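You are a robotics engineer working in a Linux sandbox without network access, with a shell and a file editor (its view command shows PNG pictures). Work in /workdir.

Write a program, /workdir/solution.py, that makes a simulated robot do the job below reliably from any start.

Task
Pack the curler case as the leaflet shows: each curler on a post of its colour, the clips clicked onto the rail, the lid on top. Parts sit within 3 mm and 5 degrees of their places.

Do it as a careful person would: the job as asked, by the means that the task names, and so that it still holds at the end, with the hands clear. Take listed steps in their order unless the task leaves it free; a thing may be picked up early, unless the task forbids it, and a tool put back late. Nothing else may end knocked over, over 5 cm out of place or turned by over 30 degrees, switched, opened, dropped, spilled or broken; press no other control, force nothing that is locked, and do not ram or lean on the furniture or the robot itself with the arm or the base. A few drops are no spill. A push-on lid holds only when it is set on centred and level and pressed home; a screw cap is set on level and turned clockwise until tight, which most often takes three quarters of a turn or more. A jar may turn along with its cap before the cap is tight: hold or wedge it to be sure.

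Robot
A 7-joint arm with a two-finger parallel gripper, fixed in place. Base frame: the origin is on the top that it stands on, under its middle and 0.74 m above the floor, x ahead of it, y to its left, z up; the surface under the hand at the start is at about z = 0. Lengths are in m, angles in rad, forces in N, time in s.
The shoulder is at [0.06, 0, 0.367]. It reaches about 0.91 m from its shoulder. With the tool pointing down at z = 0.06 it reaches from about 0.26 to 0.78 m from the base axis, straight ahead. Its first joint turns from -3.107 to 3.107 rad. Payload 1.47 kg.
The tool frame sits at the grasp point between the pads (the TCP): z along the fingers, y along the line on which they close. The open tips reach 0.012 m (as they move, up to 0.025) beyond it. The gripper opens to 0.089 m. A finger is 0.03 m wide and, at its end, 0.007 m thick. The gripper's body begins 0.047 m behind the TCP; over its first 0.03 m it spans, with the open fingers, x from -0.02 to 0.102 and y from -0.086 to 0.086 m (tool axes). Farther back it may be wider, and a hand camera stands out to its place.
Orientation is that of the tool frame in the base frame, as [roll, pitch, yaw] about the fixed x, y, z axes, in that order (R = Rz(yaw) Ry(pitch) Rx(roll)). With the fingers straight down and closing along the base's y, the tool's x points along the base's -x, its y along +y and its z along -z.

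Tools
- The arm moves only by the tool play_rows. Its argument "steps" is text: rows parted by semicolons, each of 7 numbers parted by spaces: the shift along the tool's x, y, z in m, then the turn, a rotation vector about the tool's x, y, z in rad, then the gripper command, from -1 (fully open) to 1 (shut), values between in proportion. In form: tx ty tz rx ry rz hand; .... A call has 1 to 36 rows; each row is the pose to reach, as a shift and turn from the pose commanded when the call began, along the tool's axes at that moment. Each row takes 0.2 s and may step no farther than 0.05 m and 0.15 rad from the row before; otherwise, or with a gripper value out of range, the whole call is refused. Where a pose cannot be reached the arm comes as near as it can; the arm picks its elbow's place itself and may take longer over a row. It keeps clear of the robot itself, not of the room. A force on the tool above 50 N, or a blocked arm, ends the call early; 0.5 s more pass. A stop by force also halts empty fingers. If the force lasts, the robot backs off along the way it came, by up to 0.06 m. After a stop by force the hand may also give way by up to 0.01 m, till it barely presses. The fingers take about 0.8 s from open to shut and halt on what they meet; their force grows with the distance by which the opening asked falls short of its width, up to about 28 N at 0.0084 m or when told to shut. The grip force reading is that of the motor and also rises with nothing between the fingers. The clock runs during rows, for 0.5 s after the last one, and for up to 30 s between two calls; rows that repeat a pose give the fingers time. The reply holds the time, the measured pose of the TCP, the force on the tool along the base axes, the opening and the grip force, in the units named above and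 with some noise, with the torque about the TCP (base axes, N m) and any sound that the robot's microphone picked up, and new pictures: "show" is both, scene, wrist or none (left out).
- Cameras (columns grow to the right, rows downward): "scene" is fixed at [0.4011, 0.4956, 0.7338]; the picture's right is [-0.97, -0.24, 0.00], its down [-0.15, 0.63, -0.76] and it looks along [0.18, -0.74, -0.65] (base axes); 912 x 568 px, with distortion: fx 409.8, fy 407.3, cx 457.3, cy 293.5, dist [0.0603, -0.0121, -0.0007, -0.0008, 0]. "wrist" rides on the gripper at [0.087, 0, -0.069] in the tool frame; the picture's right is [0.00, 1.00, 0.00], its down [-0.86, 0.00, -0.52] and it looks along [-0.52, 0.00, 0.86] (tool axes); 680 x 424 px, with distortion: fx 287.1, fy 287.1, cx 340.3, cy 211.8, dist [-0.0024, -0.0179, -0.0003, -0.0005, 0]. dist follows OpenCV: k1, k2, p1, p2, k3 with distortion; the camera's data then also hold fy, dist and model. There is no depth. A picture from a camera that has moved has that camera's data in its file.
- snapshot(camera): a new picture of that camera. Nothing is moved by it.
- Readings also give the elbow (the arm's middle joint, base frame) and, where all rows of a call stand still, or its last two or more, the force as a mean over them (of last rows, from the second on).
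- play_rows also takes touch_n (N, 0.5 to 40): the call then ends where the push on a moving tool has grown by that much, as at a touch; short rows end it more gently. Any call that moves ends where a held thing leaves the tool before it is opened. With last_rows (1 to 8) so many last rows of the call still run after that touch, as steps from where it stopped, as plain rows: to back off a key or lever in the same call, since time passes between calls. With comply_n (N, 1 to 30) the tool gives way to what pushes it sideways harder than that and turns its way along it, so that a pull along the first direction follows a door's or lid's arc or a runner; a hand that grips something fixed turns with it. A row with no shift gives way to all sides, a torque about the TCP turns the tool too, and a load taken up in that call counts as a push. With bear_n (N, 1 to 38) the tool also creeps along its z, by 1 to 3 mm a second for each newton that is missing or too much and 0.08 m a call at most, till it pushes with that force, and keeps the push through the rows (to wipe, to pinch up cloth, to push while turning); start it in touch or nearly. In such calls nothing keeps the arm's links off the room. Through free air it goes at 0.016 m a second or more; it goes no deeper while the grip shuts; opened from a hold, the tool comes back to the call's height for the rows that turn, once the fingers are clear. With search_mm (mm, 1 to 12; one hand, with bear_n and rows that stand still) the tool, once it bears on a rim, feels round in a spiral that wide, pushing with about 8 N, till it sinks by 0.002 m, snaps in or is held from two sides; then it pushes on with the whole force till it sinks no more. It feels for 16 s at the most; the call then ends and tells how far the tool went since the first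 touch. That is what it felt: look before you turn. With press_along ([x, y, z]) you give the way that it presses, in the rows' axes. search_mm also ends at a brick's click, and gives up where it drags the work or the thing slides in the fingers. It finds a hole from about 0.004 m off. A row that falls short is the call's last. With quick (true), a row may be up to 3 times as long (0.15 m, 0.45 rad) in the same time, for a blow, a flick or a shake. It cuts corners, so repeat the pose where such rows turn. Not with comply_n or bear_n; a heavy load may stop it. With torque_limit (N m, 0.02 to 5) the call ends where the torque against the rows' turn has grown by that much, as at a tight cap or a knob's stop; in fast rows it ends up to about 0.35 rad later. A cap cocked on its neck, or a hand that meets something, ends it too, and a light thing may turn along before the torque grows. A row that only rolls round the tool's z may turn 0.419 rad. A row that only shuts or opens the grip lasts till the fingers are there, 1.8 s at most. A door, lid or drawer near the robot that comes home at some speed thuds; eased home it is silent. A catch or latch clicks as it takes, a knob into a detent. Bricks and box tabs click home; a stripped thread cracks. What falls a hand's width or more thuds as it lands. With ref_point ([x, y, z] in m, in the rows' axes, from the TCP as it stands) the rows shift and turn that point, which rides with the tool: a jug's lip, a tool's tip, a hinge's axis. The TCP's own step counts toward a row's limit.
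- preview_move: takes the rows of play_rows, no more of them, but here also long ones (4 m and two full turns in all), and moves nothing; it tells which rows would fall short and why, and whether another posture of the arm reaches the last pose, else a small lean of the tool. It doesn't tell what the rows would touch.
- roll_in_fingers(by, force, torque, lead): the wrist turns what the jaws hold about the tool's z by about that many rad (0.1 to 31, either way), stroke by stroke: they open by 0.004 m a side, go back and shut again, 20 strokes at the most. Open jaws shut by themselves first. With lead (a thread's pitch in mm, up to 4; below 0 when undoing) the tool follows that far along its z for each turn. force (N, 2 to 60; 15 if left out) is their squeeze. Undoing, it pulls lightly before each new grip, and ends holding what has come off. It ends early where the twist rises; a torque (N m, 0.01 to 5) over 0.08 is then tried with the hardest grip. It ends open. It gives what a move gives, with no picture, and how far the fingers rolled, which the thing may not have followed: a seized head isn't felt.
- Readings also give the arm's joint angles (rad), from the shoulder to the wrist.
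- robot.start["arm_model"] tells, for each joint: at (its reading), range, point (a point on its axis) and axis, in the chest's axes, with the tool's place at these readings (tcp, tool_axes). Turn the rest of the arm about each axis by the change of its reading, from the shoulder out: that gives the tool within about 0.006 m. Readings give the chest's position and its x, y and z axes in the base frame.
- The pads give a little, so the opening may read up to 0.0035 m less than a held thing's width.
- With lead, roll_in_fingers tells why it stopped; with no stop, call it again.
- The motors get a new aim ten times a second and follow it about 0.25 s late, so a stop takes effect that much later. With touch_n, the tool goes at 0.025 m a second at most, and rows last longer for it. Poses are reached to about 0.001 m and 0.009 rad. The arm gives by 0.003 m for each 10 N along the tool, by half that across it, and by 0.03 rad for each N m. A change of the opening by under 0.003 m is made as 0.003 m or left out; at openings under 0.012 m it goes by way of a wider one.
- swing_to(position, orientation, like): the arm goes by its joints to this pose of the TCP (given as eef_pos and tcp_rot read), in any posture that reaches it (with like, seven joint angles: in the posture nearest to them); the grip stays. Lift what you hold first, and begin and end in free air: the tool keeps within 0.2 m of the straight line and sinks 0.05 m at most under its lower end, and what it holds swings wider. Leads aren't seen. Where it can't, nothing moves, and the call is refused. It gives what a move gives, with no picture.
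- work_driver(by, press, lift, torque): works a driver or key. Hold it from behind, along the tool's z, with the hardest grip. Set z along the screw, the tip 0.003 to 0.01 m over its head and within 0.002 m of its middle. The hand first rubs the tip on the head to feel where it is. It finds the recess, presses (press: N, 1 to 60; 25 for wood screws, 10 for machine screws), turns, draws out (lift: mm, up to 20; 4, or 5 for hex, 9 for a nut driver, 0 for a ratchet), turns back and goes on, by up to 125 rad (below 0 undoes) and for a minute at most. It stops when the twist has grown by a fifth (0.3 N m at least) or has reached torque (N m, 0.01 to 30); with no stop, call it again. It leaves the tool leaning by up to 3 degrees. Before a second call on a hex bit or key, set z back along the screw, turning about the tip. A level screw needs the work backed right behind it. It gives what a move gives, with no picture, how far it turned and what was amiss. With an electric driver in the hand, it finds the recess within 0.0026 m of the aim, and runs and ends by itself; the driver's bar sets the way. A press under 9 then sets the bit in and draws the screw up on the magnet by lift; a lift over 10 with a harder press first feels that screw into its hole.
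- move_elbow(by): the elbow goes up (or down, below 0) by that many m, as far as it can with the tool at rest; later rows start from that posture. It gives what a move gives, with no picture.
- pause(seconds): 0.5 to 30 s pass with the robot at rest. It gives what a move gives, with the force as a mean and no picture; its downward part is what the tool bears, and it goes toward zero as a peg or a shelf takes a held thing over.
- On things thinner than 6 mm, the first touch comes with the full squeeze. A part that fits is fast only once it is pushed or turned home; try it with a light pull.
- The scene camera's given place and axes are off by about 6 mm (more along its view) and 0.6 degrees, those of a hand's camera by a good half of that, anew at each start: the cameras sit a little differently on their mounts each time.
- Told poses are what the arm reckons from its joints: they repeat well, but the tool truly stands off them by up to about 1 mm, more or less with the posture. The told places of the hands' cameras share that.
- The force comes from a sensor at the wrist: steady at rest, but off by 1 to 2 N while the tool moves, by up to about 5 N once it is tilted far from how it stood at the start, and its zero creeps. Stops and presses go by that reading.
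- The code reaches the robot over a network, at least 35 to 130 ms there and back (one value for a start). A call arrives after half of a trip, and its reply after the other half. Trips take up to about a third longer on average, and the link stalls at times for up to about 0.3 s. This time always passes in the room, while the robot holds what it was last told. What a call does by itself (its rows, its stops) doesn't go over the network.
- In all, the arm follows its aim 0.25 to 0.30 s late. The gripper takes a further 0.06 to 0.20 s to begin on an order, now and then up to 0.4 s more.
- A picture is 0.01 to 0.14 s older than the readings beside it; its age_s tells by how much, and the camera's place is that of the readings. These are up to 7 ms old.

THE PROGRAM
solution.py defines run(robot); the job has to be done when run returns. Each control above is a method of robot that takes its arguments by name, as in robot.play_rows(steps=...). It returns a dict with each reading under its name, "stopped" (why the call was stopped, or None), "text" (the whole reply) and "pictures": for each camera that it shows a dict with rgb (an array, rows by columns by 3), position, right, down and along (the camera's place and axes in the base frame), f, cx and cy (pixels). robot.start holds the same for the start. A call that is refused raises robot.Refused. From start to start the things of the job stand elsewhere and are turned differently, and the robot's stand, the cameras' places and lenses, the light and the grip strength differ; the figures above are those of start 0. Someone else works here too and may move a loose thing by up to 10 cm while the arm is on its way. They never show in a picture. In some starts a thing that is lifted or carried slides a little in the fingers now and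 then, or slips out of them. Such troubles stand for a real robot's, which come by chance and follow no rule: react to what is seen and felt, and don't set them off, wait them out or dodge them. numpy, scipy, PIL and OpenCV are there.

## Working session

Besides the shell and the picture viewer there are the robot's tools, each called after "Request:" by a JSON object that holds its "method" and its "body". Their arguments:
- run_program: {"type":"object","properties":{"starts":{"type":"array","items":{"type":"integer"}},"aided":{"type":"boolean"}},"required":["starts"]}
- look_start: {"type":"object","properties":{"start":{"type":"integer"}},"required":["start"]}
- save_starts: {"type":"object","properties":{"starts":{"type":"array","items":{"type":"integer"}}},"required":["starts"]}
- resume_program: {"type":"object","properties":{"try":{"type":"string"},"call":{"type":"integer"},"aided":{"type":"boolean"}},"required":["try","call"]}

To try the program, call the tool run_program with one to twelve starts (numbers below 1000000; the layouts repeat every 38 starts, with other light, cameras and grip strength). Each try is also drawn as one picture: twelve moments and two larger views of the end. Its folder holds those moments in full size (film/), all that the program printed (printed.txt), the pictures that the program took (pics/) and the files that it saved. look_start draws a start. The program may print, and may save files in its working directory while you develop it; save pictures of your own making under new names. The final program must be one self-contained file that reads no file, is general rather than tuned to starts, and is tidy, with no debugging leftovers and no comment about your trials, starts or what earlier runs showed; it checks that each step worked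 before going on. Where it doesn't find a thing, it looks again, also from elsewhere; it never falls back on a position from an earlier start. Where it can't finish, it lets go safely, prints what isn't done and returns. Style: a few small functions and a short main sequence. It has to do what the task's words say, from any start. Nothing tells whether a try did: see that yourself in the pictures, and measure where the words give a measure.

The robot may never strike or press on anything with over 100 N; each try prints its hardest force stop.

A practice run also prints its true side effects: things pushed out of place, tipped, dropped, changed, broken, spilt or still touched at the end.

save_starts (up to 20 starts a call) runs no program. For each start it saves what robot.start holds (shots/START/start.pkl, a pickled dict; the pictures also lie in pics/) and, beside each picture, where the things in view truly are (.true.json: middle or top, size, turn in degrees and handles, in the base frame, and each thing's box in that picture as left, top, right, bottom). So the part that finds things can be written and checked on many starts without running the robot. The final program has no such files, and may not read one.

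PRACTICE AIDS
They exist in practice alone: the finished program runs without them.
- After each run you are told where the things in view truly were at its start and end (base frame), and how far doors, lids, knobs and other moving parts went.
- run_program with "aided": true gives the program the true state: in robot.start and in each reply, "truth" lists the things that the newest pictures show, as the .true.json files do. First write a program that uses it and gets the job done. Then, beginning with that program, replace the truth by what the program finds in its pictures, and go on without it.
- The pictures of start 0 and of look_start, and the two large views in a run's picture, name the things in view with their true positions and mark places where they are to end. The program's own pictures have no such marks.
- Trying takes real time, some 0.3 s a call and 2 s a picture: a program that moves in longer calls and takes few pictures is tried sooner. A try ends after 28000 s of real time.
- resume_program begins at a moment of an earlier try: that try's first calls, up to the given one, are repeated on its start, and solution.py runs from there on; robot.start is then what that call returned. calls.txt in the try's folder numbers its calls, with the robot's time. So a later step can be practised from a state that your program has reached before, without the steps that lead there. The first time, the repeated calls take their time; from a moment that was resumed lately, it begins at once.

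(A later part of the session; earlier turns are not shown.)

View /workdir/runs/025_start83/film.png

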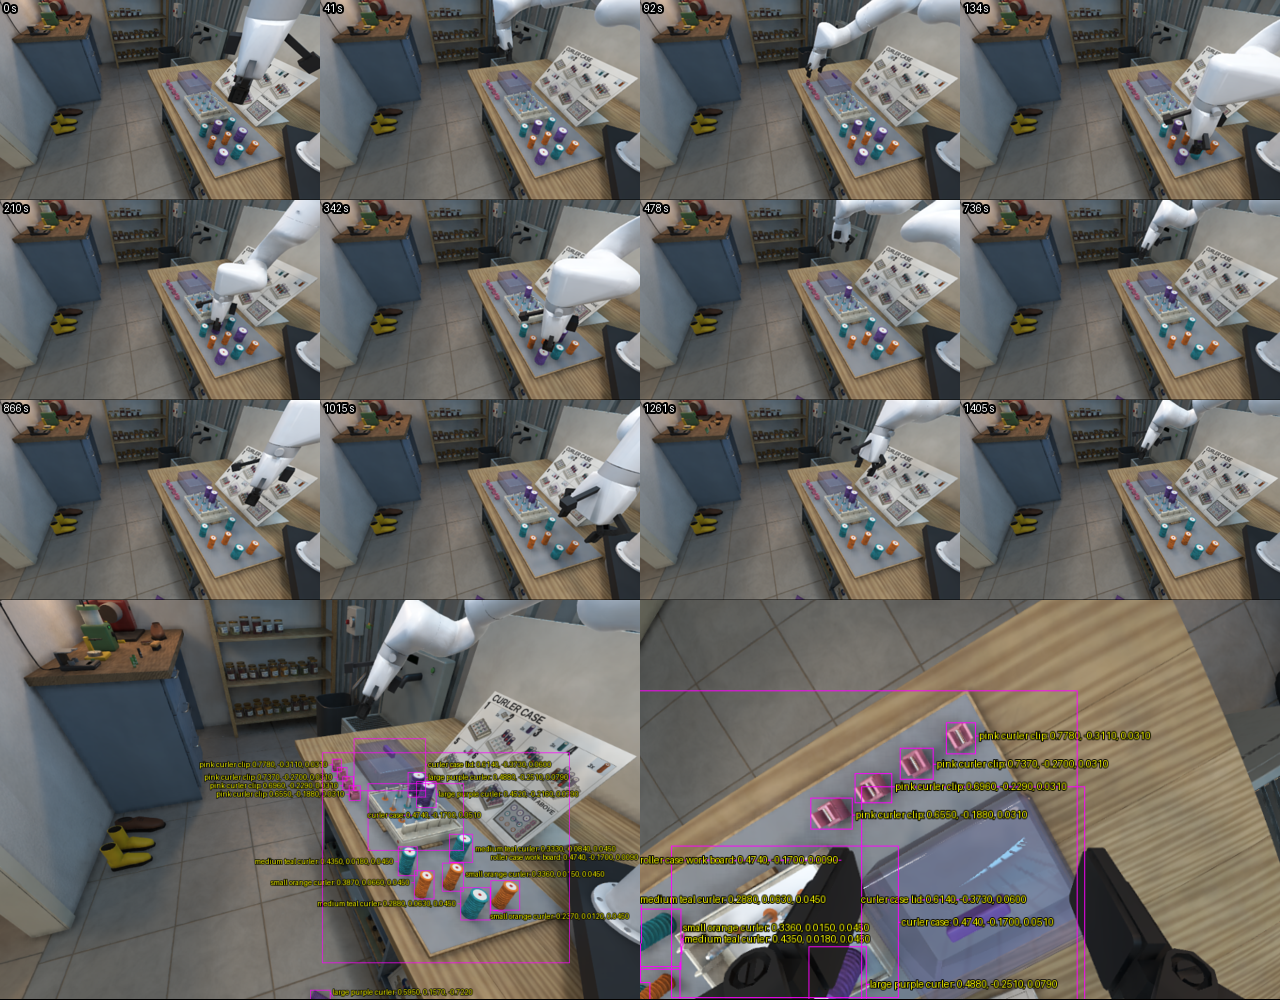

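```bash
cd /workdir; cmp solution.py dev/final_c.py && echo same; wc -l solution.py dev/src/*; cat dev/build.sh
```

```text
same
  1156 solution.py
   250 dev/src/1_parts.py
   320 dev/src/2_see.py
   152 dev/src/3_arm.py
   184 dev/src/4_plan.py
   250 dev/src/5_job.py
    70 dev/src/dbg.py
    26 dev/src/drop.py
    28 dev/src/lidtest.py
    38 dev/src/resume.py
    11 dev/src/slide.py
  2485 total
#!/bin/sh
cd /workdir/dev
cat src/[0-9]_*.py > ../solution.py
[ "$1" = dbg ] && cat src/dbg.py >> ../solution.py
[ -n "$2" ] && cat src/$2.py >> ../solution.py
python -c "exec(open('/workdir/solution.py').read())" && wc -l ../solution.py
```

```bash
cd /workdir; cat dev/src/5_job.py
```

```text
# ---------------------------------------------------------------- the job

TOUCH, PULL, PATIENCE = 6, 4.5, 36
SURVEY_STATIONS = [[(x * side, 0, side * pi / 2) for side in (1, -1) for x in (-0.22, 0, 0.22)],
                   [(x * side, 0.13 * side, side * pi / 2) for side in (1, -1) for x in (-0.33, -0.11, 0.11, 0.33)]]


def look_at(hand, scene, point, distance, yaw, pitch=0.0):
    hand.travel(Planner(hand, scene).view_pose(point, distance, yaw, pitch))
    return hand.look()


def look_round(hand, scene, point, distance=0.12, pitches=(0.0,)):
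    """Close views of a point from three sides."""
    bearing = split(pose(*point))[0]
    turns = np.array([-1.75, 0, 1.75]) * (-1 if split(hand.aim)[3] > 0 else 1)
    return [look_at(hand, scene, point, distance, bearing + turn, pitch if turn else -pitch)
            for turn, pitch in product(turns, pitches)]


def find_case(hand):
    """Sweep the table for the case, then measure its pose and the camera's mount from close by."""
    for distance, bearing in product((0.40, 0.52, 0.32), (0, -0.7, 0.7, -1.4, 1.4)):
        with suppress(Trouble):
            hand.glide(pose(z=max(0, 0.38 - hand.tool[2, 3])) @ hand.aim)
            hand.swing(join(bearing, distance, 0, 0) @ pose(ry=0.4))
            case = spot_case(hand.look())
            if case is not None:
                views = look_round(hand, Scene(case), apply(case, (-0.018, 0, 0)), 0.135, (0.0, 0.42))
                hand.mount, case = calibrate(views, case)
                return Scene(case)
    raise Trouble("the case is not to be seen")


def survey(hand, scene):
    """Map the loose parts afresh from above, then look closely at those that are not as they were."""
    hand.set_jaws(WIDE_OPEN)
    before, views = scene.loose, []
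    for stations in SURVEY_STATIONS:
        views += [look_at(hand, scene, apply(scene.case, (x, y, -FLOOR_HEIGHT)), 0.25, scene.yaw + turn, 0.2)
                  for x, y, turn in stations]
        scene.loose = []
        scene.scan(views)
        scene.review(views)
        if not any(scene.missing(kind) for kind in KINDS):
            break
    changed = [thing for thing in scene.loose if not any(map(thing.resembles, before))]
    unchanged = [next(filter(thing.resembles, before)) for thing in scene.loose if thing not in changed]
    while changed:
        point = min(changed, key=lambda thing: (thing.upright, norm(thing.middle - hand.tool[:3, 3]))).middle
        views += look_round(hand, scene, point)
        changed = [thing for thing in changed if norm(thing.middle - point) > (0.11 if thing.upright else 0.04)]
    scene.loose = unchanged
    scene.scan(views)
    for thing in list(scene.loose):
        if thing.kind is not CLIP and scene.fills_slot(thing, 0.0025) and scene.shows(thing, views):
            scene.loose.remove(thing)
            scene.packed.append(thing)
    scene.just_surveyed = True


def backed_off(T, height):
    """The tool's pose so much higher, on a line that keeps a part between the jaws."""
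    way = np.array([0, 0, 1]) - T[2, 1] * T[:3, 1]
    return pose(*way * height / way[2]) @ T


def pick_up(hand, scene, planner, move):
    """Come down on the thing, checking on the way that it is still there, and grip it. Gives its pose in the hand."""
    thing, grip, to_start = move.thing, move.grip, inv(move.thing.pose) @ move.start
    points = hand_points(grip.width + JAW_ROOM)
    hand.set_jaws(grip.width + JAW_ROOM)
    over = thing.body[:, 2].max() + 0.01 - apply(move.start @ grip.tool, points)[:, 2].min()
    hand.travel(planner.above(backed_off(move.start @ grip.tool, over), points))
    for _ in range(2):
        view = hand.look()
        seen = scene.recheck(thing, view) if planner.in_sight(thing, view) and not scene.in_tray(thing) else thing
        pick = seen.pose @ to_start @ grip.tool
        hand.move(backed_off(pick, over), touch_n=TOUCH)
    hand.glide(pick, touch_n=TOUCH)
    if not hand.is_at(pick):
        raise Trouble(f"the fingers do not get down to the {thing.kind.name}")
    hand.set_jaws(0)
    if not hand.holding or not grip.rough and abs(hand.reply["finger_gap"] - grip.width) > 0.004:
        raise Trouble(f"the jaws did not close on the {thing.kind.name} as they should")
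    centred = numbers(inv(hand.tool) @ pick) * (1, 0, 1, 0, 1, 0)
    return pose(*centred) @ inv(grip.tool)


def comes_loose(hand):
    """Whether what is held follows a light pull."""
    stopped = hand.glide(backed_off(hand.aim, 0.008), pace=0.002, touch_n=PULL)
    if not hand.holding:
        raise Trouble("the part slipped from the jaws")
    return not stopped


def check_hold(hand, scene, thing, held):
    """The thing's pose in the hand, allowing for any slide or swing that a picture shows."""
    if not hand.holding:
        raise Trouble(f"the {thing.kind.name} slipped from the jaws")
    view, seen = hand.look(), Thing(thing.kind, hand.tool @ held)
    match = scene.match(thing.kind.colour, [view], but=thing, screens=[seen.coloured])
    pads = pose(*apply(hand.tool, (0, 0, 0.01)), rz=heading(hand.tool))
    for freedoms, gain in (((2,), 1.03), ((2, 4), 1.08)):
        slid = match.refine(seen, freedoms, FINE_STEPS, pads)
        if match.score(slid) > gain * match.score(seen) and slid.middle[2] < seen.middle[2] + 0.0005:
            seen = slid
    if not match.fits(seen):
        raise Trouble(f"the {thing.kind.name} is askew in the jaws")
    return inv(hand.tool) @ seen.pose


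def seat(hand, scene, move, held):
    """Ease the held part into its place in the case, feeling for it if it catches, and press it home."""
    def miss():
        return (hand.tool @ held - move.goal)[:3, 3]

    kind, snaps = move.thing.kind, hand.snaps
    for feel in (False, True):
        if feel:
            hand.bear(9, 1, search_mm=5)
        hand.bear(9, min(7, 2 + miss()[2] / 0.016))
        if miss()[2] > 0.8 * kind.slack or not hand.holding:
            held = check_hold(hand, scene, move.thing, held)
        if miss()[2] < kind.slack:
            break
    if max(miss()[2], norm(miss()[:2])) > 0.007:        # less may be a slide in the jaws; the later checks tell
        raise Trouble(f"the {kind.name} does not go into its place")
    for force in kind.presses:
        if hand.snaps == snaps and hand.holding:
            hand.bear(force, 1.2)
    if kind is CLIP and hand.snaps == snaps:
        hand.bear(1, 1.2)
        if comes_loose(hand):
            raise Trouble("the clip did not click")


def deliver(hand, scene, planner, move, held):
    """Take the held thing to its goal. If that fails while it is held, put it back where it came from."""
    def over(T):
        return planner.above(T, np.r_[hand_points(move.grip.width), apply(held, kind.body)])

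    def lower(goal, height):
        hand.travel(over(goal @ inv(held)))
        hand.glide(pose(z=height) @ goal @ inv(held), touch_n=TOUCH)

    def set_down(goal):
        lower(goal, 0.005)
        hand.bear(3, 1.6)

    kind = move.thing.kind
    try:
        hand.move(over(hand.aim), pace=0.015)
        hand.travel(over(move.goal @ inv(held)))
        if not move.grip.rough:
            held = check_hold(hand, scene, move.thing, held)
        if scene.fills_slot(Thing(kind, move.goal), 0.001):
            lower(move.goal, kind.entry)
            seat(hand, scene, move, held)
        else:
            set_down(move.goal)
    except Trouble:
        if hand.holding:
            hand.bear(1, 1.2)
            hand.glide(over(hand.aim), pace=0.015)
            set_down(move.start)
        raise


def let_go(hand, planner):
    """Take the load off, open the jaws and rise clear."""
    if hand.holding:
        hand.bear(1, 1.2, comply_n=1.5)
        hand.set_jaws(hand.reply["finger_gap"] + JAW_ROOM)
    hand.glide(backed_off(hand.aim, 0.03), pace=0.01)
    hand.glide(planner.above(hand.aim, hand_points(hand.opening)))


def carry_out(hand, scene, move):
    """Make a move. Gives the thing as it is left: one that is fast stays where it is."""
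    planner = Planner(hand, scene, [move.thing])
    try:
        held = pick_up(hand, scene, planner, move)
        if not comes_loose(hand):
            return move.thing
        deliver(hand, scene, planner, move, held)
        return Thing(move.thing.kind, move.goal)
    except Trouble:
        scene.failed += [move.start @ move.grip.tool, move.goal @ move.grip.tool]
        raise
    finally:
        scene.forget(move.thing)
        scene.just_surveyed = False
        let_go(hand, planner)


def confirm(hand, scene, things, views):
    """Strike off the packed things that are not seen in their places, even at a closer look."""
    for thing in things:
        if not (views and scene.shows(thing, views) or scene.shows(thing, look_round(hand, scene, thing.middle))):
            scene.packed.remove(thing)
            raise Trouble(f"a {thing.kind.name} is not in its place")


def take_step(hand, scene):
    """Make one move toward filling the next open slot, and check it."""
    if scene.open_slots()[0][0] is LID and not any(map(scene.in_tray, scene.loose)):
        curlers = [thing for thing in scene.packed if thing.kind is not CLIP]
        views = look_round(hand, scene, scene.case[:3, 3], 0.18)
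        confirm(hand, scene, curlers, views)
        scene.follow_case(curlers, views)
    thing = carry_out(hand, scene, choose_move(hand, scene))
    if not scene.fills_slot(thing, 0.006):
        scene.scan(look_round(hand, scene, thing.middle))
        return
    scene.packed.append(thing)
    if thing.kind is not CLIP:      # a clip has been heard or felt to be fast
        confirm(hand, scene, [thing], [] if thing.kind is LID else [hand.look()])


def pack(hand, scene):
    """Fill the slots in their order. After any trouble, look at everything afresh."""
    stale, most_packed, patience = True, 0, PATIENCE
    while scene.open_slots() and patience > 0:
        try:
            if stale:
                survey(hand, scene)
            else:
                take_step(hand, scene)
            stale = False
        except Trouble as trouble:
            print(f"Looking again: {trouble}")
            stale = True
        patience = PATIENCE if len(scene.packed) > most_packed else patience - (3 if stale else 1)
        most_packed = max(most_packed, len(scene.packed))


def run(robot):
    hand = Hand(robot)
    try:
        scene = find_case(hand)
    except Trouble as trouble:
        print(f"Nothing is packed: {trouble}")
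        return
    pack(hand, scene)
    left = [kind.name for kind, _ in scene.open_slots()]
    print("Not packed: " + ", ".join(left) if left else "The case is packed.")
```

```bash
cd /workdir; cat runs/025_start83/printed.txt; ls runs/025_start83; cat runs/025_start83/calls.txt | cut -c1-200 | head -150
```

```text
Looking again: stopped in row 5: the held thing left the tool; the commanded pose is now the measured one
Looking again: stopped in row 6: the held thing left the tool; the commanded pose is now the measured one
Looking again: stopped in row 6: the held thing left the tool; the commanded pose is now the measured one
Looking again: no purple curler is to be seen
Looking again: no purple curler is to be seen
Looking again: no purple curler is to be seen
Looking again: no purple curler is to be seen
Looking again: no purple curler is to be seen
Looking again: no purple curler is to be seen
Looking again: no purple curler is to be seen
Looking again: no purple curler is to be seen
Looking again: no purple curler is to be seen
Not packed: purple curler, teal curler, teal curler, teal curler, orange curler, orange curler, orange curler, clip, clip, clip, clip, lid
calls.txt
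film
film.png
pics
printed.txt
solution.py
1 1.2 s play_rows
2 4.8 s swing_to
3 4.9 s snapshot
4 9.9 s play_rows
5 10.0 s snapshot
6 12.0 s play_rows
7 12.1 s snapshot
8 16.7 s play_rows
9 16.8 s snapshot
10 18.8 s play_rows
11 18.9 s snapshot
12 23.1 s play_rows
13 24.6 s swing_to
14 26.0 s play_rows
15 26.1 s snapshot
16 28.1 s play_rows
17 28.2 s snapshot
18 29.8 s play_rows
19 34.9 s play_rows
20 38.2 s play_rows
21 39.8 s swing_to
22 41.3 s play_rows
23 41.4 s snapshot
24 44.2 s play_rows
25 44.3 s snapshot
26 47.0 s play_rows
27 47.1 s snapshot
28 52.3 s play_rows
29 55.4 s play_rows
30 55.6 s snapshot
31 58.4 s play_rows
32 60.9 s swing_to
33 62.4 s play_rows
34 62.5 s snapshot
35 65.3 s play_rows
36 65.3 s snapshot
37 73.5 s play_rows
38 73.6 s snapshot
39 77.8 s play_rows
40 79.1 s swing_to
41 80.5 s play_rows
42 80.6 s snapshot
43 84.8 s play_rows
44 84.9 s snapshot
45 87.3 s play_rows
46 87.4 s snapshot
47 91.6 s play_rows
48 91.7 s snapshot
49 95.9 s play_rows
50 96.0 s snapshot
51 98.0 s play_rows
52 99.3 s swing_to
53 100.7 s play_rows
54 100.8 s snapshot
55 105.0 s play_rows
56 105.1 s snapshot
57 109.3 s play_rows
58 110.8 s swing_to
59 112.3 s play_rows
60 112.4 s snapshot
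61 115.8 s play_rows
62 115.9 s snapshot
63 120.1 s play_rows
64 120.2 s snapshot
65 124.4 s play_rows
66 124.5 s snapshot
67 126.7 s play_rows
68 126.8 s snapshot
69 131.0 s play_rows
70 132.4 s swing_to
71 133.9 s play_rows
72 134.0 s snapshot
73 138.2 s play_rows
74 138.3 s snapshot
75 140.5 s play_rows
76 142.1 s swing_to
77 143.6 s play_rows
78 143.7 s snapshot
79 148.9 s play_rows
80 150.7 s swing_to
81 152.2 s play_rows
82 152.2 s snapshot
83 157.6 s play_rows
84 159.4 s swing_to
85 160.8 s play_rows
86 160.9 s snapshot
87 163.1 s play_rows
88 163.2 s snapshot
89 167.4 s play_rows
90 169.0 s swing_to
91 170.5 s play_rows
92 170.6 s snapshot
93 174.8 s play_rows
94 174.9 s snapshot
95 197.9 s play_rows
96 202.5 s play_rows
97 202.6 s snapshot
98 205.3 s play_rows
99 205.4 s snapshot
100 208.2 s play_rows
101 210.0 s play_rows
102 212.1 s play_rows
103 213.5 s play_rows
104 215.4 s play_rows
105 217.2 s play_rows
106 222.4 s play_rows
107 222.5 s snapshot
108 225.3 s play_rows
109 225.4 s snapshot
110 228.2 s play_rows
111 228.3 s snapshot
112 233.6 s play_rows
113 236.7 s play_rows
114 236.9 s snapshot
115 239.7 s play_rows
116 242.3 s swing_to
117 243.8 s play_rows
118 243.8 s snapshot
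119 246.6 s play_rows
120 246.7 s snapshot
121 257.6 s play_rows
122 257.7 s snapshot
123 261.9 s play_rows
124 262.0 s snapshot
125 266.2 s play_rows
126 267.8 s swing_to
127 269.2 s play_rows
128 269.3 s snapshot
129 271.9 s play_rows
130 273.3 s swing_to
131 274.8 s play_rows
132 274.9 s snapshot
133 280.1 s play_rows
134 281.9 s swing_to
135 283.3 s play_rows
136 283.4 s snapshot
137 288.6 s play_rows
138 290.4 s swing_to
139 291.9 s play_rows
140 292.0 s snapshot
141 295.8 s play_rows
142 300.9 s play_rows
143 303.3 s play_rows
144 305.1 s swing_to
145 306.6 s play_rows
146 306.7 s snapshot
147 309.4 s play_rows
148 309.5 s snapshot
149 312.2 s play_rows
150 314.1 s play_rows
```

```bash
cd /workdir; sed -n 150,260p runs/025_start83/calls.txt | tr '\n' ';'; echo; ls runs/025_start83/pics | head -120 | tr '\n' ' '; ls runs/025_start83/film; cat dev/t_tr.py
```

```text
150 314.1 s play_rows;151 316.1 s play_rows;152 318.8 s play_rows;153 321.7 s play_rows;154 321.8 s snapshot;155 324.2 s play_rows;156 329.9 s play_rows;157 331.8 s play_rows;158 333.4 s play_rows;159 335.3 s play_rows;160 336.6 s play_rows;161 336.7 s snapshot;162 338.0 s play_rows;163 341.9 s play_rows;164 341.9 s snapshot;165 344.6 s play_rows;166 344.8 s snapshot;167 346.1 s play_rows;168 348.8 s play_rows;169 350.7 s play_rows;170 352.8 s play_rows;171 354.4 s play_rows;172 356.3 s play_rows;173 358.1 s play_rows;174 363.3 s play_rows;175 363.4 s snapshot;176 366.2 s play_rows;177 366.3 s snapshot;178 369.1 s play_rows;179 369.2 s snapshot;180 374.4 s play_rows;181 377.5 s play_rows;182 377.7 s snapshot;183 380.5 s play_rows;184 383.1 s swing_to;185 384.6 s play_rows;186 384.7 s snapshot;187 387.5 s play_rows;188 387.6 s snapshot;189 397.5 s play_rows;190 398.8 s swing_to;191 400.3 s play_rows;192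 400.4 s snapshot;193 404.6 s play_rows;194 404.7 s snapshot;195 408.9 s play_rows;196 410.4 s swing_to;197 411.8 s play_rows;198 411.9 s snapshot;199 414.3 s play_rows;200 419.0 s play_rows;201 419.1 s snapshot;202 421.8 s play_rows;203 421.9 s snapshot;204 424.6 s play_rows;205 426.5 s play_rows;206 428.6 s play_rows;207 430.1 s play_rows;208 432.0 s play_rows;209 433.9 s play_rows;210 439.0 s play_rows;211 441.1 s play_rows;212 442.7 s swing_to;213 444.2 s play_rows;214 444.3 s snapshot;215 447.1 s play_rows;216 447.2 s snapshot;217 450.0 s play_rows;218 450.1 s snapshot;219 455.2 s play_rows;220 458.3 s play_rows;221 458.5 s snapshot;222 461.4 s play_rows;223 463.9 s swing_to;224 465.4 s play_rows;225 465.4 s snapshot;226 468.2 s play_rows;227 468.3 s snapshot;228 478.4 s play_rows;229 479.7 s play_rows;230 479.8 s snapshot;231 482.4 s play_rows;232 484.3 s swing_to;233 485.8 s play_rows;234 485.9 s snapshot;235 488.7 s play_rows;236 488.8 s snapshot;237 492.6 s play_rows;238 494.0 s swing_to;239 495.5 s play_rows;240 495.6 s snapshot;241 500.8 s play_rows;242 502.8 s play_rows;243 504.6 s swing_to;244 506.1 s play_rows;245 506.2 s snapshot;246 509.4 s play_rows;247 510.8 s swing_to;248 512.2 s play_rows;249 512.4 s snapshot;250 515.1 s play_rows;251 515.2 s snapshot;252 517.7 s play_rows;253 517.8 s snapshot;254 530.1 s play_rows;255 534.8 s play_rows;256 534.9 s snapshot;257 537.6 s play_rows;258 537.7 s snapshot;259 540.5 s play_rows;260 542.4 s play_rows;
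000_scene.json 000_scene.png 000_wrist.json 000_wrist.png 003_wrist.json 003_wrist.png 006_wrist.json 006_wrist.png 008_wrist.json 008_wrist.png 011_wrist.json 011_wrist.png 013_wrist.json 013_wrist.png 018_wrist.json 018_wrist.png 021_wrist.json 021_wrist.png 029_wrist.json 029_wrist.png 031_wrist.json 031_wrist.png 034_wrist.json 034_wrist.png 039_wrist.json 039_wrist.png 044_wrist.json 044_wrist.png 047_wrist.json 047_wrist.png 050_wrist.json 050_wrist.png 055_wrist.json 055_wrist.png 058_wrist.json 058_wrist.png 060_wrist.json 060_wrist.png 063_wrist.json 063_wrist.png 065_wrist.json 065_wrist.png 070_wrist.json 070_wrist.png 073_wrist.json 073_wrist.png 078_wrist.json 078_wrist.png 080_wrist.json 080_wrist.png 083_wrist.json 083_wrist.png 085_wrist.json 085_wrist.png 088_wrist.json 088_wrist.png 093_wrist.json 093_wrist.png 095_wrist.json 095_wrist.png 100_wrist.json 100_wrist.png 105_wrist.json 105_wrist.png 110_wrist.json 110_wrist.png 112_wrist.json 112_wrist.png 117_wrist.json 117_wrist.png 119_wrist.json 119_wrist.png 123_wrist.json 123_wrist.png 125_wrist.json 125_wrist.png 135_wrist.json 135_wrist.png 137_wrist.json 137_wrist.png 139_wrist.json 139_wrist.png 144_wrist.json 144_wrist.png 148_wrist.json 148_wrist.png 150_wrist.json 150_wrist.png 153_wrist.json 153_wrist.png 155_wrist.json 155_wrist.png 159_wrist.json 159_wrist.png 164_wrist.json 164_wrist.png 168_wrist.json 168_wrist.png 173_wrist.json 173_wrist.png 180_wrist.json 180_wrist.png 182_wrist.json 182_wrist.png 189_wrist.json 189_wrist.png 196_wrist.json 196_wrist.png 200_wrist.json 200_wrist.png 202_wrist.json 202_wrist.png 212_wrist.json 212_wrist.png 214_wrist.json 214_wrist.png 216_wrist.json 216_wrist.png 220_wrist.json 220_wrist.png 00_0s.png
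01_41s.png
02_92s.png
03_134s.png
04_210s.png
05_342s.png
06_478s.png
07_736s.png
08_866s.png
09_1015s.png
10_1261s.png
11_1405s.png
exec(open('lib.py').read())
RUN=sys.argv[1]; a,b=map(int,sys.argv[2:4])
cam=np.eye(4); cam[:3,:3]=np.array([[0,1,0],[-.857,0,-.515],[-.515,0,.857]]).T; cam[:3,3]=.087,0,-.069
L=[l.split() for l in open(f'../runs/{RUN}/calls.txt')]; calls=[l for l in L if 'snapshot' in l]
for n in range(a,b+1):
    d=pic(RUN,n); T=np.eye(4); T[:3]=np.c_[d['right'],d['down'],d['along'],d['position']]; T=T@inv(cam)
    if T[2,3]<.24: print(n,'call',calls[n-1][0],calls[n-1][1],(T[:3,3]*1000).round(),'hd %.0f p %.0f r %.0f'%tuple(np.degrees([heading(T),np.arcsin(T[2,0]),np.arcsin(T[2,1])])))
```

```bash
cd /workdir; cat dev/src/3_arm.py dev/src/4_plan.py
```

```text
# ---------------------------------------------------------------- the arm

def heading(T):
    """Where the tool's x would point if the tool were set straight down."""
    return np.arctan2(T[..., 1, 0] + T[..., 0, 1], T[..., 0, 0] - T[..., 1, 1])


def split(T):
    """Bearing from the shoulder, distance, height, the tool's turn from that bearing, and its lean (2)."""
    x, y, z = T[:3, 3] - SHOULDER
    bearing = np.arctan2(y, x)
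    turn = wrap(heading(T) - bearing)
    return np.r_[bearing, np.hypot(x, y), z, turn, numbers(pose(rz=-bearing) @ T @ DOWN @ pose(rz=-turn))[3:5]]


def join(bearing, distance, z, turn, lean_x=0.0, lean_y=0.0):
    return pose(*SHOULDER, rz=bearing) @ pose(distance, 0, z, lean_x, lean_y) @ pose(rz=turn) @ DOWN


def solve_joints(model, poses):
    """Joint angles, with the elbow upright, for many tool poses; NaN where there are none."""
    poses, free = np.array(poses), [0, 1, 3, 4, 5, 6]
    joints = np.tile([0, 0.3, 0, 1.9, 0, 1.0, 0], (len(poses), 1))
    joints[:, 0] = np.arctan2(poses[:, 1, 3], poses[:, 0, 3] - SHOULDER[0])
    joints[:, 6] = wrap(joints[:, 0] - heading(poses))
    for _ in range(25):
        turn, shift, axes, pivots = Rotation.identity(len(poses)), np.array([SHOULDER * (0, 0, 1)]), [], []
        for angle, axis, point in zip((joints - model["at"]).T, model["axis"], model["point"]):
            axes.append(turn.apply(axis))
            pivots.append(shift + turn.apply(point))
            turn = turn * Rotation.from_rotvec(np.outer(angle, axis))
            shift = pivots[-1] - turn.apply(point)
        tcp = shift + turn.apply(model["tcp"])
        turn = turn * Rotation.from_matrix(np.transpose(model["tool_axes"]))
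        error = np.c_[poses[:, :3, 3] - tcp, 0.3 * (Rotation.from_matrix(poses[:, :3, :3]) * turn.inv()).as_rotvec()]
        J = np.stack([np.c_[np.cross(axes[i], tcp - pivots[i]), 0.3 * axes[i]] for i in free], axis=1)
        step = np.linalg.solve(J @ J.transpose(0, 2, 1) + 1e-4 * np.eye(6), J @ error[..., None])[..., 0]
        joints[:, free] += np.clip(step, -0.3, 0.3)
    joints[norm(error, axis=1) > 0.001] = np.nan
    return joints


def strain(model, poses):
    """A cost that grows as these tool poses bring joints near limits or singularities; inf beyond them."""
    joints = solve_joints(model, poses)
    spare = np.minimum(joints - JOINT_LIMITS[:, 0], JOINT_LIMITS[:, 1] - joints)
    return np.where((spare > 0).all(1), (np.clip(1 - spare / 0.3, 0, 1) ** 2).sum(1), np.inf)


def hand_points(opening):
    """Points on the outside of the fingers, the gripper, its camera and the wrist, in the tool's frame."""
    whole, edges, rib = np.linspace(-0.015, 0.015, 5), (-0.015, 0.015), (-0.007, 0, 0.007)
    finger = np.r_[box(whole, (0, 0.007), [0]), box(edges, (0, 0.007), (0.008, 0.016, 0.024, 0.032)),
                   box(rib, [0.014], (0.013, 0.022, 0.031)), box(whole, [0.017], [0.042]), box(whole, [0.035], [0.06])]
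    fingers = [(finger + (0, opening / 2, -tip_depth(opening))) * (1, side, -1) for side in (1, -1)]
    body = box((-0.022, 0.022), np.linspace(-1, 1, 7) * (opening / 2 + 0.042), (-0.043, -0.077))
    camera = box((0.05, 0.07, 0.088, 0.106), (-0.024, 0, 0.024), (-0.058, -0.09))
    back = box((-0.04, -0.058), (-0.025, 0, 0.025), (-0.072, -0.098, -0.125))
    wrist = [disc(0.04 - z / 12, z, 10) for z in (-0.12, -0.15, -0.18, -0.24, -0.3)]
    return np.concatenate([*fingers, body, camera, back, *wrist])


class Hand:
    """Moves the tool, works its jaws and takes its pictures."""

    def __init__(self, robot):
        self.robot, self.model, self.mount, self.opening = robot, robot.start["arm_model"], np.eye(4), WIDE_OPEN
        self.snaps = 0
        self.read(robot.start)
        self.aim = self.tool

    def read(self, reply):
        self.reply = reply
        self.snaps += "snap" in reply["text"] or "click" in reply["text"]
        self.tool = pose(*reply["eef_pos"], *Rotation.from_euler("xyz", reply["tcp_rot"]).as_rotvec())

    def call(self, control, **arguments):
        try:
            self.read(control(**arguments))
        except self.robot.Refused as refusal:
            raise Trouble(f"the robot refused a move: {refusal}") from refusal

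    def play(self, poses, **options):
        """One call with a row for each pose. Tells why it was stopped, if it was."""
        command = np.clip(1 - 2 * self.opening / WIDE_OPEN, -1, 1)
        rows = (np.r_[numbers(inv(self.aim) @ T), command] for T in poses)
        self.call(self.robot.play_rows, steps=";".join(" ".join(f"{v:.5f}" for v in row) for row in rows), **options)
        miss = numbers(inv(poses[-1]) @ self.tool)
        followed = not self.reply["stopped"] and "bear_n" not in options and norm(miss[:3]) < 0.003
        self.aim = poses[-1] @ pose(*miss / 2) if followed else self.tool
        return self.reply["stopped"]

    def glide(self, target, pace=0.03, **options):
        """Go to a pose by rows. Tells why that was stopped, if it was."""
        start, end = split(self.aim), split(target)
        bearing, _, _, turn, *lean = abs(end - start)
        way = norm(target[:3, 3] - self.aim[:3, 3])
        angle = np.hypot(bearing + turn, norm(lean))
        if way < 0.0007 and angle < 0.01:
            return None
        count = int(max(way / pace, angle / 0.12)) + 1
        path = [join(*row) for row in np.linspace(start, end, count + 1)[1:]] + [target] * 2
        for first in range(0, len(path), 22):
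            if self.play(path[first:first + 22], **options):
                return self.reply["stopped"]
        return None

    def is_at(self, target):
        miss = numbers(inv(target) @ self.tool)
        return norm(miss[:3]) < 0.005 and norm(miss[3:]) < 0.04

    def move(self, target, **options):
        stopped = self.glide(target, **options)
        if stopped or not self.is_at(target):
            raise Trouble(stopped or "the arm fell short")

    def swing(self, target):
        """Go to a pose by the joints, which also sets the elbow upright."""
        joints = solve_joints(self.model, [target])[0]
        if np.isnan(joints).any():
            raise Trouble("a pose is out of reach")
        self.call(self.robot.swing_to, position=target[:3, 3].tolist(), like=joints.tolist(),
                  orientation=Rotation.from_matrix(target[:3, :3]).as_euler("xyz").tolist())
        self.aim = self.tool

    def travel(self, target):
        """Go to a pose in free air, and arrive with the elbow upright if that can be done."""
        stopped = self.glide(target)
        if stopped:
            raise Trouble(stopped)
        if not self.is_at(target) or abs(self.reply["joint angles"][2]) > 0.35:
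            with suppress(Trouble):
                self.swing(pose(z=0.04) @ target)
            self.move(target)

    def bear(self, force, seconds, **options):
        """Push straight down with this force; unless told otherwise, give way sideways."""
        self.play([self.aim] * round(seconds / 0.2), bear_n=force, press_along=(-self.aim[2, :3]).tolist(),
                  **(options or {"comply_n": 2}))

    def set_jaws(self, opening):
        self.opening = opening
        self.play([self.aim])

    @property
    def holding(self):
        return self.opening == 0 and self.reply["finger_gap"] > 0.008

    def look(self):
        return View(self.robot.snapshot(camera="wrist")["pictures"]["wrist"], self.mount)


# ---------------------------------------------------------------- planning

@dataclass
class Move:
    cost: float
    thing: Thing
    start: np.ndarray       # its pose, turned to suit the grip
    grip: Grip
    goal: np.ndarray


def columns(bodies):
    """Convex bodies filled up from below: the faces and the bounds of each."""
    bodies = [np.r_[body, body * (1, 1, 0) - (0, 0, 1)] for body in bodies]
    return [(np.unique(ConvexHull(body).equations.round(6), axis=0), body.min(0), body.max(0)) for body in bodies]


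def clearance(poses, points, obstacles, most=0.02):
    """For each pose, how near these points of it come to the obstacles, up to the most that matters."""
    placed = (np.array(poses) @ np.insert(points, 3, 1, axis=1).T).transpose(1, 0, 2).reshape(4, -1)
    room = np.full(placed.shape[1], most)
    for faces, low, high in obstacles:
        near = np.flatnonzero(placed[2] < high[2] + most)
        for axis in (0, 1):
            near = near[abs(placed[axis, near] - (low + high)[axis] / 2) < (high - low)[axis] / 2 + most]
        room[near] = np.minimum(room[near], (faces @ placed[:, near]).max(0))
    return room.reshape(len(poses), -1).min(1)


class Planner:
    """Chooses tool poses that the arm reaches and that keep the hand clear of all but the given things."""

    def __init__(self, hand, scene, but=()):
        self.model, self.scene = hand.model, scene
        on_board = [apply(scene.case, body) for body in CASE_BODIES]
        on_board += [solid for thing in scene.packed + scene.loose if thing not in but for solid in thing.solids]
        self.on_board = columns(on_board)
        self.obstacles = self.on_board + columns([apply(scene.case, body) for body in SURROUNDINGS] + STAND)
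        self.travel_z = max(scene.board_z + 0.1, *(body[:, 2].max() for body in on_board)) + 0.015

    def above(self, T, points):
        """This pose, raised till these points of it pass over everything."""
        return pose(z=max(0, self.travel_z - apply(T, points)[:, 2].min())) @ T

    def in_sight(self, thing, view):
        """Whether the upper half of the thing lies open to this view."""
        corners = [corner for corner in thing.coloured if corner[2] > thing.middle[2]]
        lines = [np.linspace(corner, view.camera[:3, 3], 60) for corner in corners]
        return np.mean([clearance([np.eye(4)], line, self.on_board) > 0 for line in lines]) > 0.7

    def costs(self, poses, opening, lowest=np.inf, most_roll=0.15):
        """The cost of bringing the tool down to each pose, with a load that reaches so low; inf where it cannot be."""
        points, roll = hand_points(opening), abs(poses[:, 2, 1])
        costs = np.where((poses[:, 2, 2] < -0.4) & (roll < most_roll), 10 * roll, np.inf)
        for good in np.array_split(np.flatnonzero(costs < np.inf), len(poses) // 3000 + 1):
            room = clearance(poses[good], points, self.obstacles) if len(good) else np.empty(0)
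            costs[good] += np.where(room > 0.001, 2 * np.exp(-room / 0.004), np.inf)
        good = costs < np.inf
        if good.any():
            low, high = poses[good], poses[good]
            tips = (low[:, 2, :3] @ points.T).min(1) + low[:, 2, 3]
            high[:, 2, 3] += np.maximum(0, self.travel_z - np.minimum(np.broadcast_to(lowest, len(poses))[good], tips))
            costs[good] += strain(self.model, np.r_[low, high]).reshape(2, -1).max(0)
            for T in self.scene.failed:
                costs[good] += 2 * ((abs(low - T) * (1, 1, 1, 10)).max((1, 2)) < 0.1)
        return costs

    def grip_costs(self, kind, grips, poses, most_roll=0.15):
        """The cost for each grip, pose of a part and like turn of it; and the poses so turned."""
        turned = np.array(poses)[:, None] @ kind.like_turns
        lowest = np.repeat([apply(T, kind.body)[:, 2].min() for T in poses], kind.symmetry)
        costs = np.zeros((len(grips), len(poses), kind.symmetry)) + [[[grip.cost / 2]] for grip in grips]
        for width in {grip.width for grip in grips}:
            rows = [i for i, grip in enumerate(grips) if grip.width == width]
            tools = np.array([turned @ grips[i].tool for i in rows])
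            costs[rows] += self.costs(tools.reshape(-1, 4, 4), width + JAW_ROOM, np.tile(lowest, len(rows)),
                                      most_roll).reshape(tools.shape[:3])
        return costs, turned

    def picks(self, thing, grips):
        """The cheapest ways to grip the thing, a few for each direction of the tool: cost, grip and turned pose."""
        costs, (starts,) = self.grip_costs(thing.kind, grips, [thing.pose], 0.75 if thing.kind is LID else 0.6)
        by_direction = defaultdict(list)
        for cost, i, turn in sorted((row.min(), i, row.argmin()) for i, row in enumerate(costs)):
            if cost < np.inf:
                by_direction[tuple(grips[i].tool[:3, :3].round(2).flat)].append((cost, grips[i], starts[turn]))
        return [pick for picks in by_direction.values() for pick in picks[:2]]

    def best_move(self, thing, picks, goals, later=0.0):
        """The cheapest way to take the thing to one of the goals, each with some later cost; or None."""
        if not (picks and goals):
            return None
        costs, ends = self.grip_costs(thing.kind, [grip for _, grip, _ in picks], goals)
        for row, (cost, grip, start) in zip(costs, picks):
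            turns = abs(wrap(heading(ends @ grip.tool) - heading(start @ grip.tool)))
            row += cost + 0.15 * turns + np.reshape(later, (-1, 1))
        i, j, k = np.unravel_index(costs.argmin(), costs.shape)
        return Move(costs.min(), thing, picks[i][2], picks[i][1], ends[j, k]) if costs.min() < np.inf else None

    def free_places(self, kind, rests, yaws, spacing, shun):
        """Poses of a part on the roomiest spots of the board, away from the things to shun."""
        spots = box(np.linspace(-0.31, 0.31, 32), np.linspace(-0.125, 0.125, 11), [-FLOOR_HEIGHT])
        room, spots, places = (BOARD_HALF - abs(spots[:, :2])).min(1), apply(self.scene.case, spots), []
        room = np.minimum(room, clearance([pose(*spot) for spot in spots], [(0, 0, 0)], self.on_board, most=0.15))
        for thing in shun:
            room[norm(spots - thing.middle, axis=1) < 0.13] = 0
        while room.max() > max(0.033, kind.body[:, 1].max() + 0.012):
            spot = spots[room.argmax()]
            room[norm(spots - spot, axis=1) < spacing] = 0
            things = [laid(kind, pose(rz=yaw) @ rest, spot[2]) for rest, yaw in product(rests, yaws)]
            places += [pose(*(spot - thing.middle)[:2]) @ thing.pose for thing in things]
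        return [T for T in places if clearance([T], kind.body, self.on_board) > 0.008]

    def place_costs(self, thing, places):
        """Short ways are best, and spots well inside the board."""
        points = np.reshape([Thing(thing.kind, T).middle for T in places], (-1, 3))
        to_edge = (BOARD_HALF - abs(apply(inv(self.scene.case), points)[:, :2])).min(1)
        return 5 * norm(points - thing.middle, axis=1) + 20 * np.maximum(0, 0.1 - to_edge)

    def clear_away(self, thing, shun=()):
        """A way to stand the thing on a free spot; else to lay it where it can be stood up from; else to get it out."""
        kind, yaws = thing.kind, self.scene.yaw + np.arange(16) * pi / 8
        picks = self.picks(thing, kind.grips)
        standing = self.free_places(kind, [pose()], yaws[:max(1, 16 // kind.symmetry)], 0.045, shun)
        lying = self.free_places(kind, [T for T in kind.rests if abs(T[2, 2]) < 0.5], yaws, 0.075, shun)
        move = self.best_move(thing, picks, standing, self.place_costs(thing, standing))
        if not move and picks and standing and lying:
            grips = [grip for grip in kind.grips if grip.main]
            stand = (self.grip_costs(kind, grips, standing)[0].min(2) + self.place_costs(thing, standing)).min(1)
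            later = np.minimum((self.grip_costs(kind, grips, lying)[0].min(2) + stand[:, None]).min(0), 20)
            move = self.best_move(thing, picks, lying, later + self.place_costs(thing, lying))
        if not move and kind is LID:
            picks = self.picks(half_righted(thing), kind.grips)
            move = self.best_move(thing, picks, standing, self.place_costs(thing, standing))
        elif not move:
            picks = self.picks(thing, rough_grips(thing, self.scene.yaw))[:4]
            places = self.free_places(kind, [thing.pose], yaws[::4], 0.075, [thing, *shun])
            move = self.best_move(thing, picks, places, self.place_costs(thing, places))
        return move

    def view_pose(self, point, distance, heading, pitch):
        """A pose that aims the tool at the point, as nearly as it can from this direction."""
        changes = box(np.arange(-6, 7) * pi / 6, radians([0, -12, 12, -24, 24]), [0])
        poses = np.array([self.above(pose(*point, rz=heading + turn) @ DOWN @ pose(ry=pitch + tip) @ pose(z=-distance),
                                     hand_points(WIDE_OPEN)) for turn, tip, _ in changes])
        costs = self.costs(poses, WIDE_OPEN) + abs(changes) @ (2, 3, 0)
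        if costs.min() == np.inf:
            raise Trouble("no view of that place is in reach")
        return poses[costs.argmin()]


def make_room(hand, scene, thing):
    """A move of one of the fewest neighbours that keep the jaws from the thing, or None."""
    movable = [t for t in scene.loose + scene.packed if t is not thing and (t in scene.loose or t.kind is not CLIP)]
    near = sorted(movable, key=lambda t: norm(t.body - thing.middle, axis=1).min())[:6]
    grips = thing.kind.grips + (rough_grips(thing, scene.yaw) if thing.kind is not LID else [])
    for count in (1, 2, 3, 4, 6):
        for group in combinations(near, min(count, len(near))):
            if Planner(hand, scene, [thing, *group]).picks(thing, grips):
                for other in group:
                    move = Planner(hand, scene, [other]).clear_away(other, shun=[thing])
                    if move:
                        return move
    return None


def choose_move(hand, scene):
    """Pack the next part if it can be packed; else move one that has fallen, is awkward to reach or is in the way."""
    kind, slot = scene.open_slots()[0]
    things = list(filter(scene.in_tray, scene.loose)) or [thing for thing in scene.loose if thing.kind is kind]
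    if not things:
        raise Trouble(f"no {kind.name} is to be seen")
    planners = {thing: Planner(hand, scene, [thing]) for thing in things}
    grips = [grip for grip in kind.grips if grip.packs]
    ready = [t for t in things if t.kind is kind and t.upright and not (kind is LID and scene.in_tray(t))]
    moves = [planners[t].best_move(t, planners[t].picks(t, grips), [slot]) for t in ready]
    if any(moves):
        return min(filter(None, moves), key=lambda move: move.cost)
    for move in chain((planners[t].clear_away(t) for t in things), (make_room(hand, scene, t) for t in things)):
        if move:
            return move
    raise Trouble(f"the {things[0].kind.name} cannot be gripped where it lies")
```

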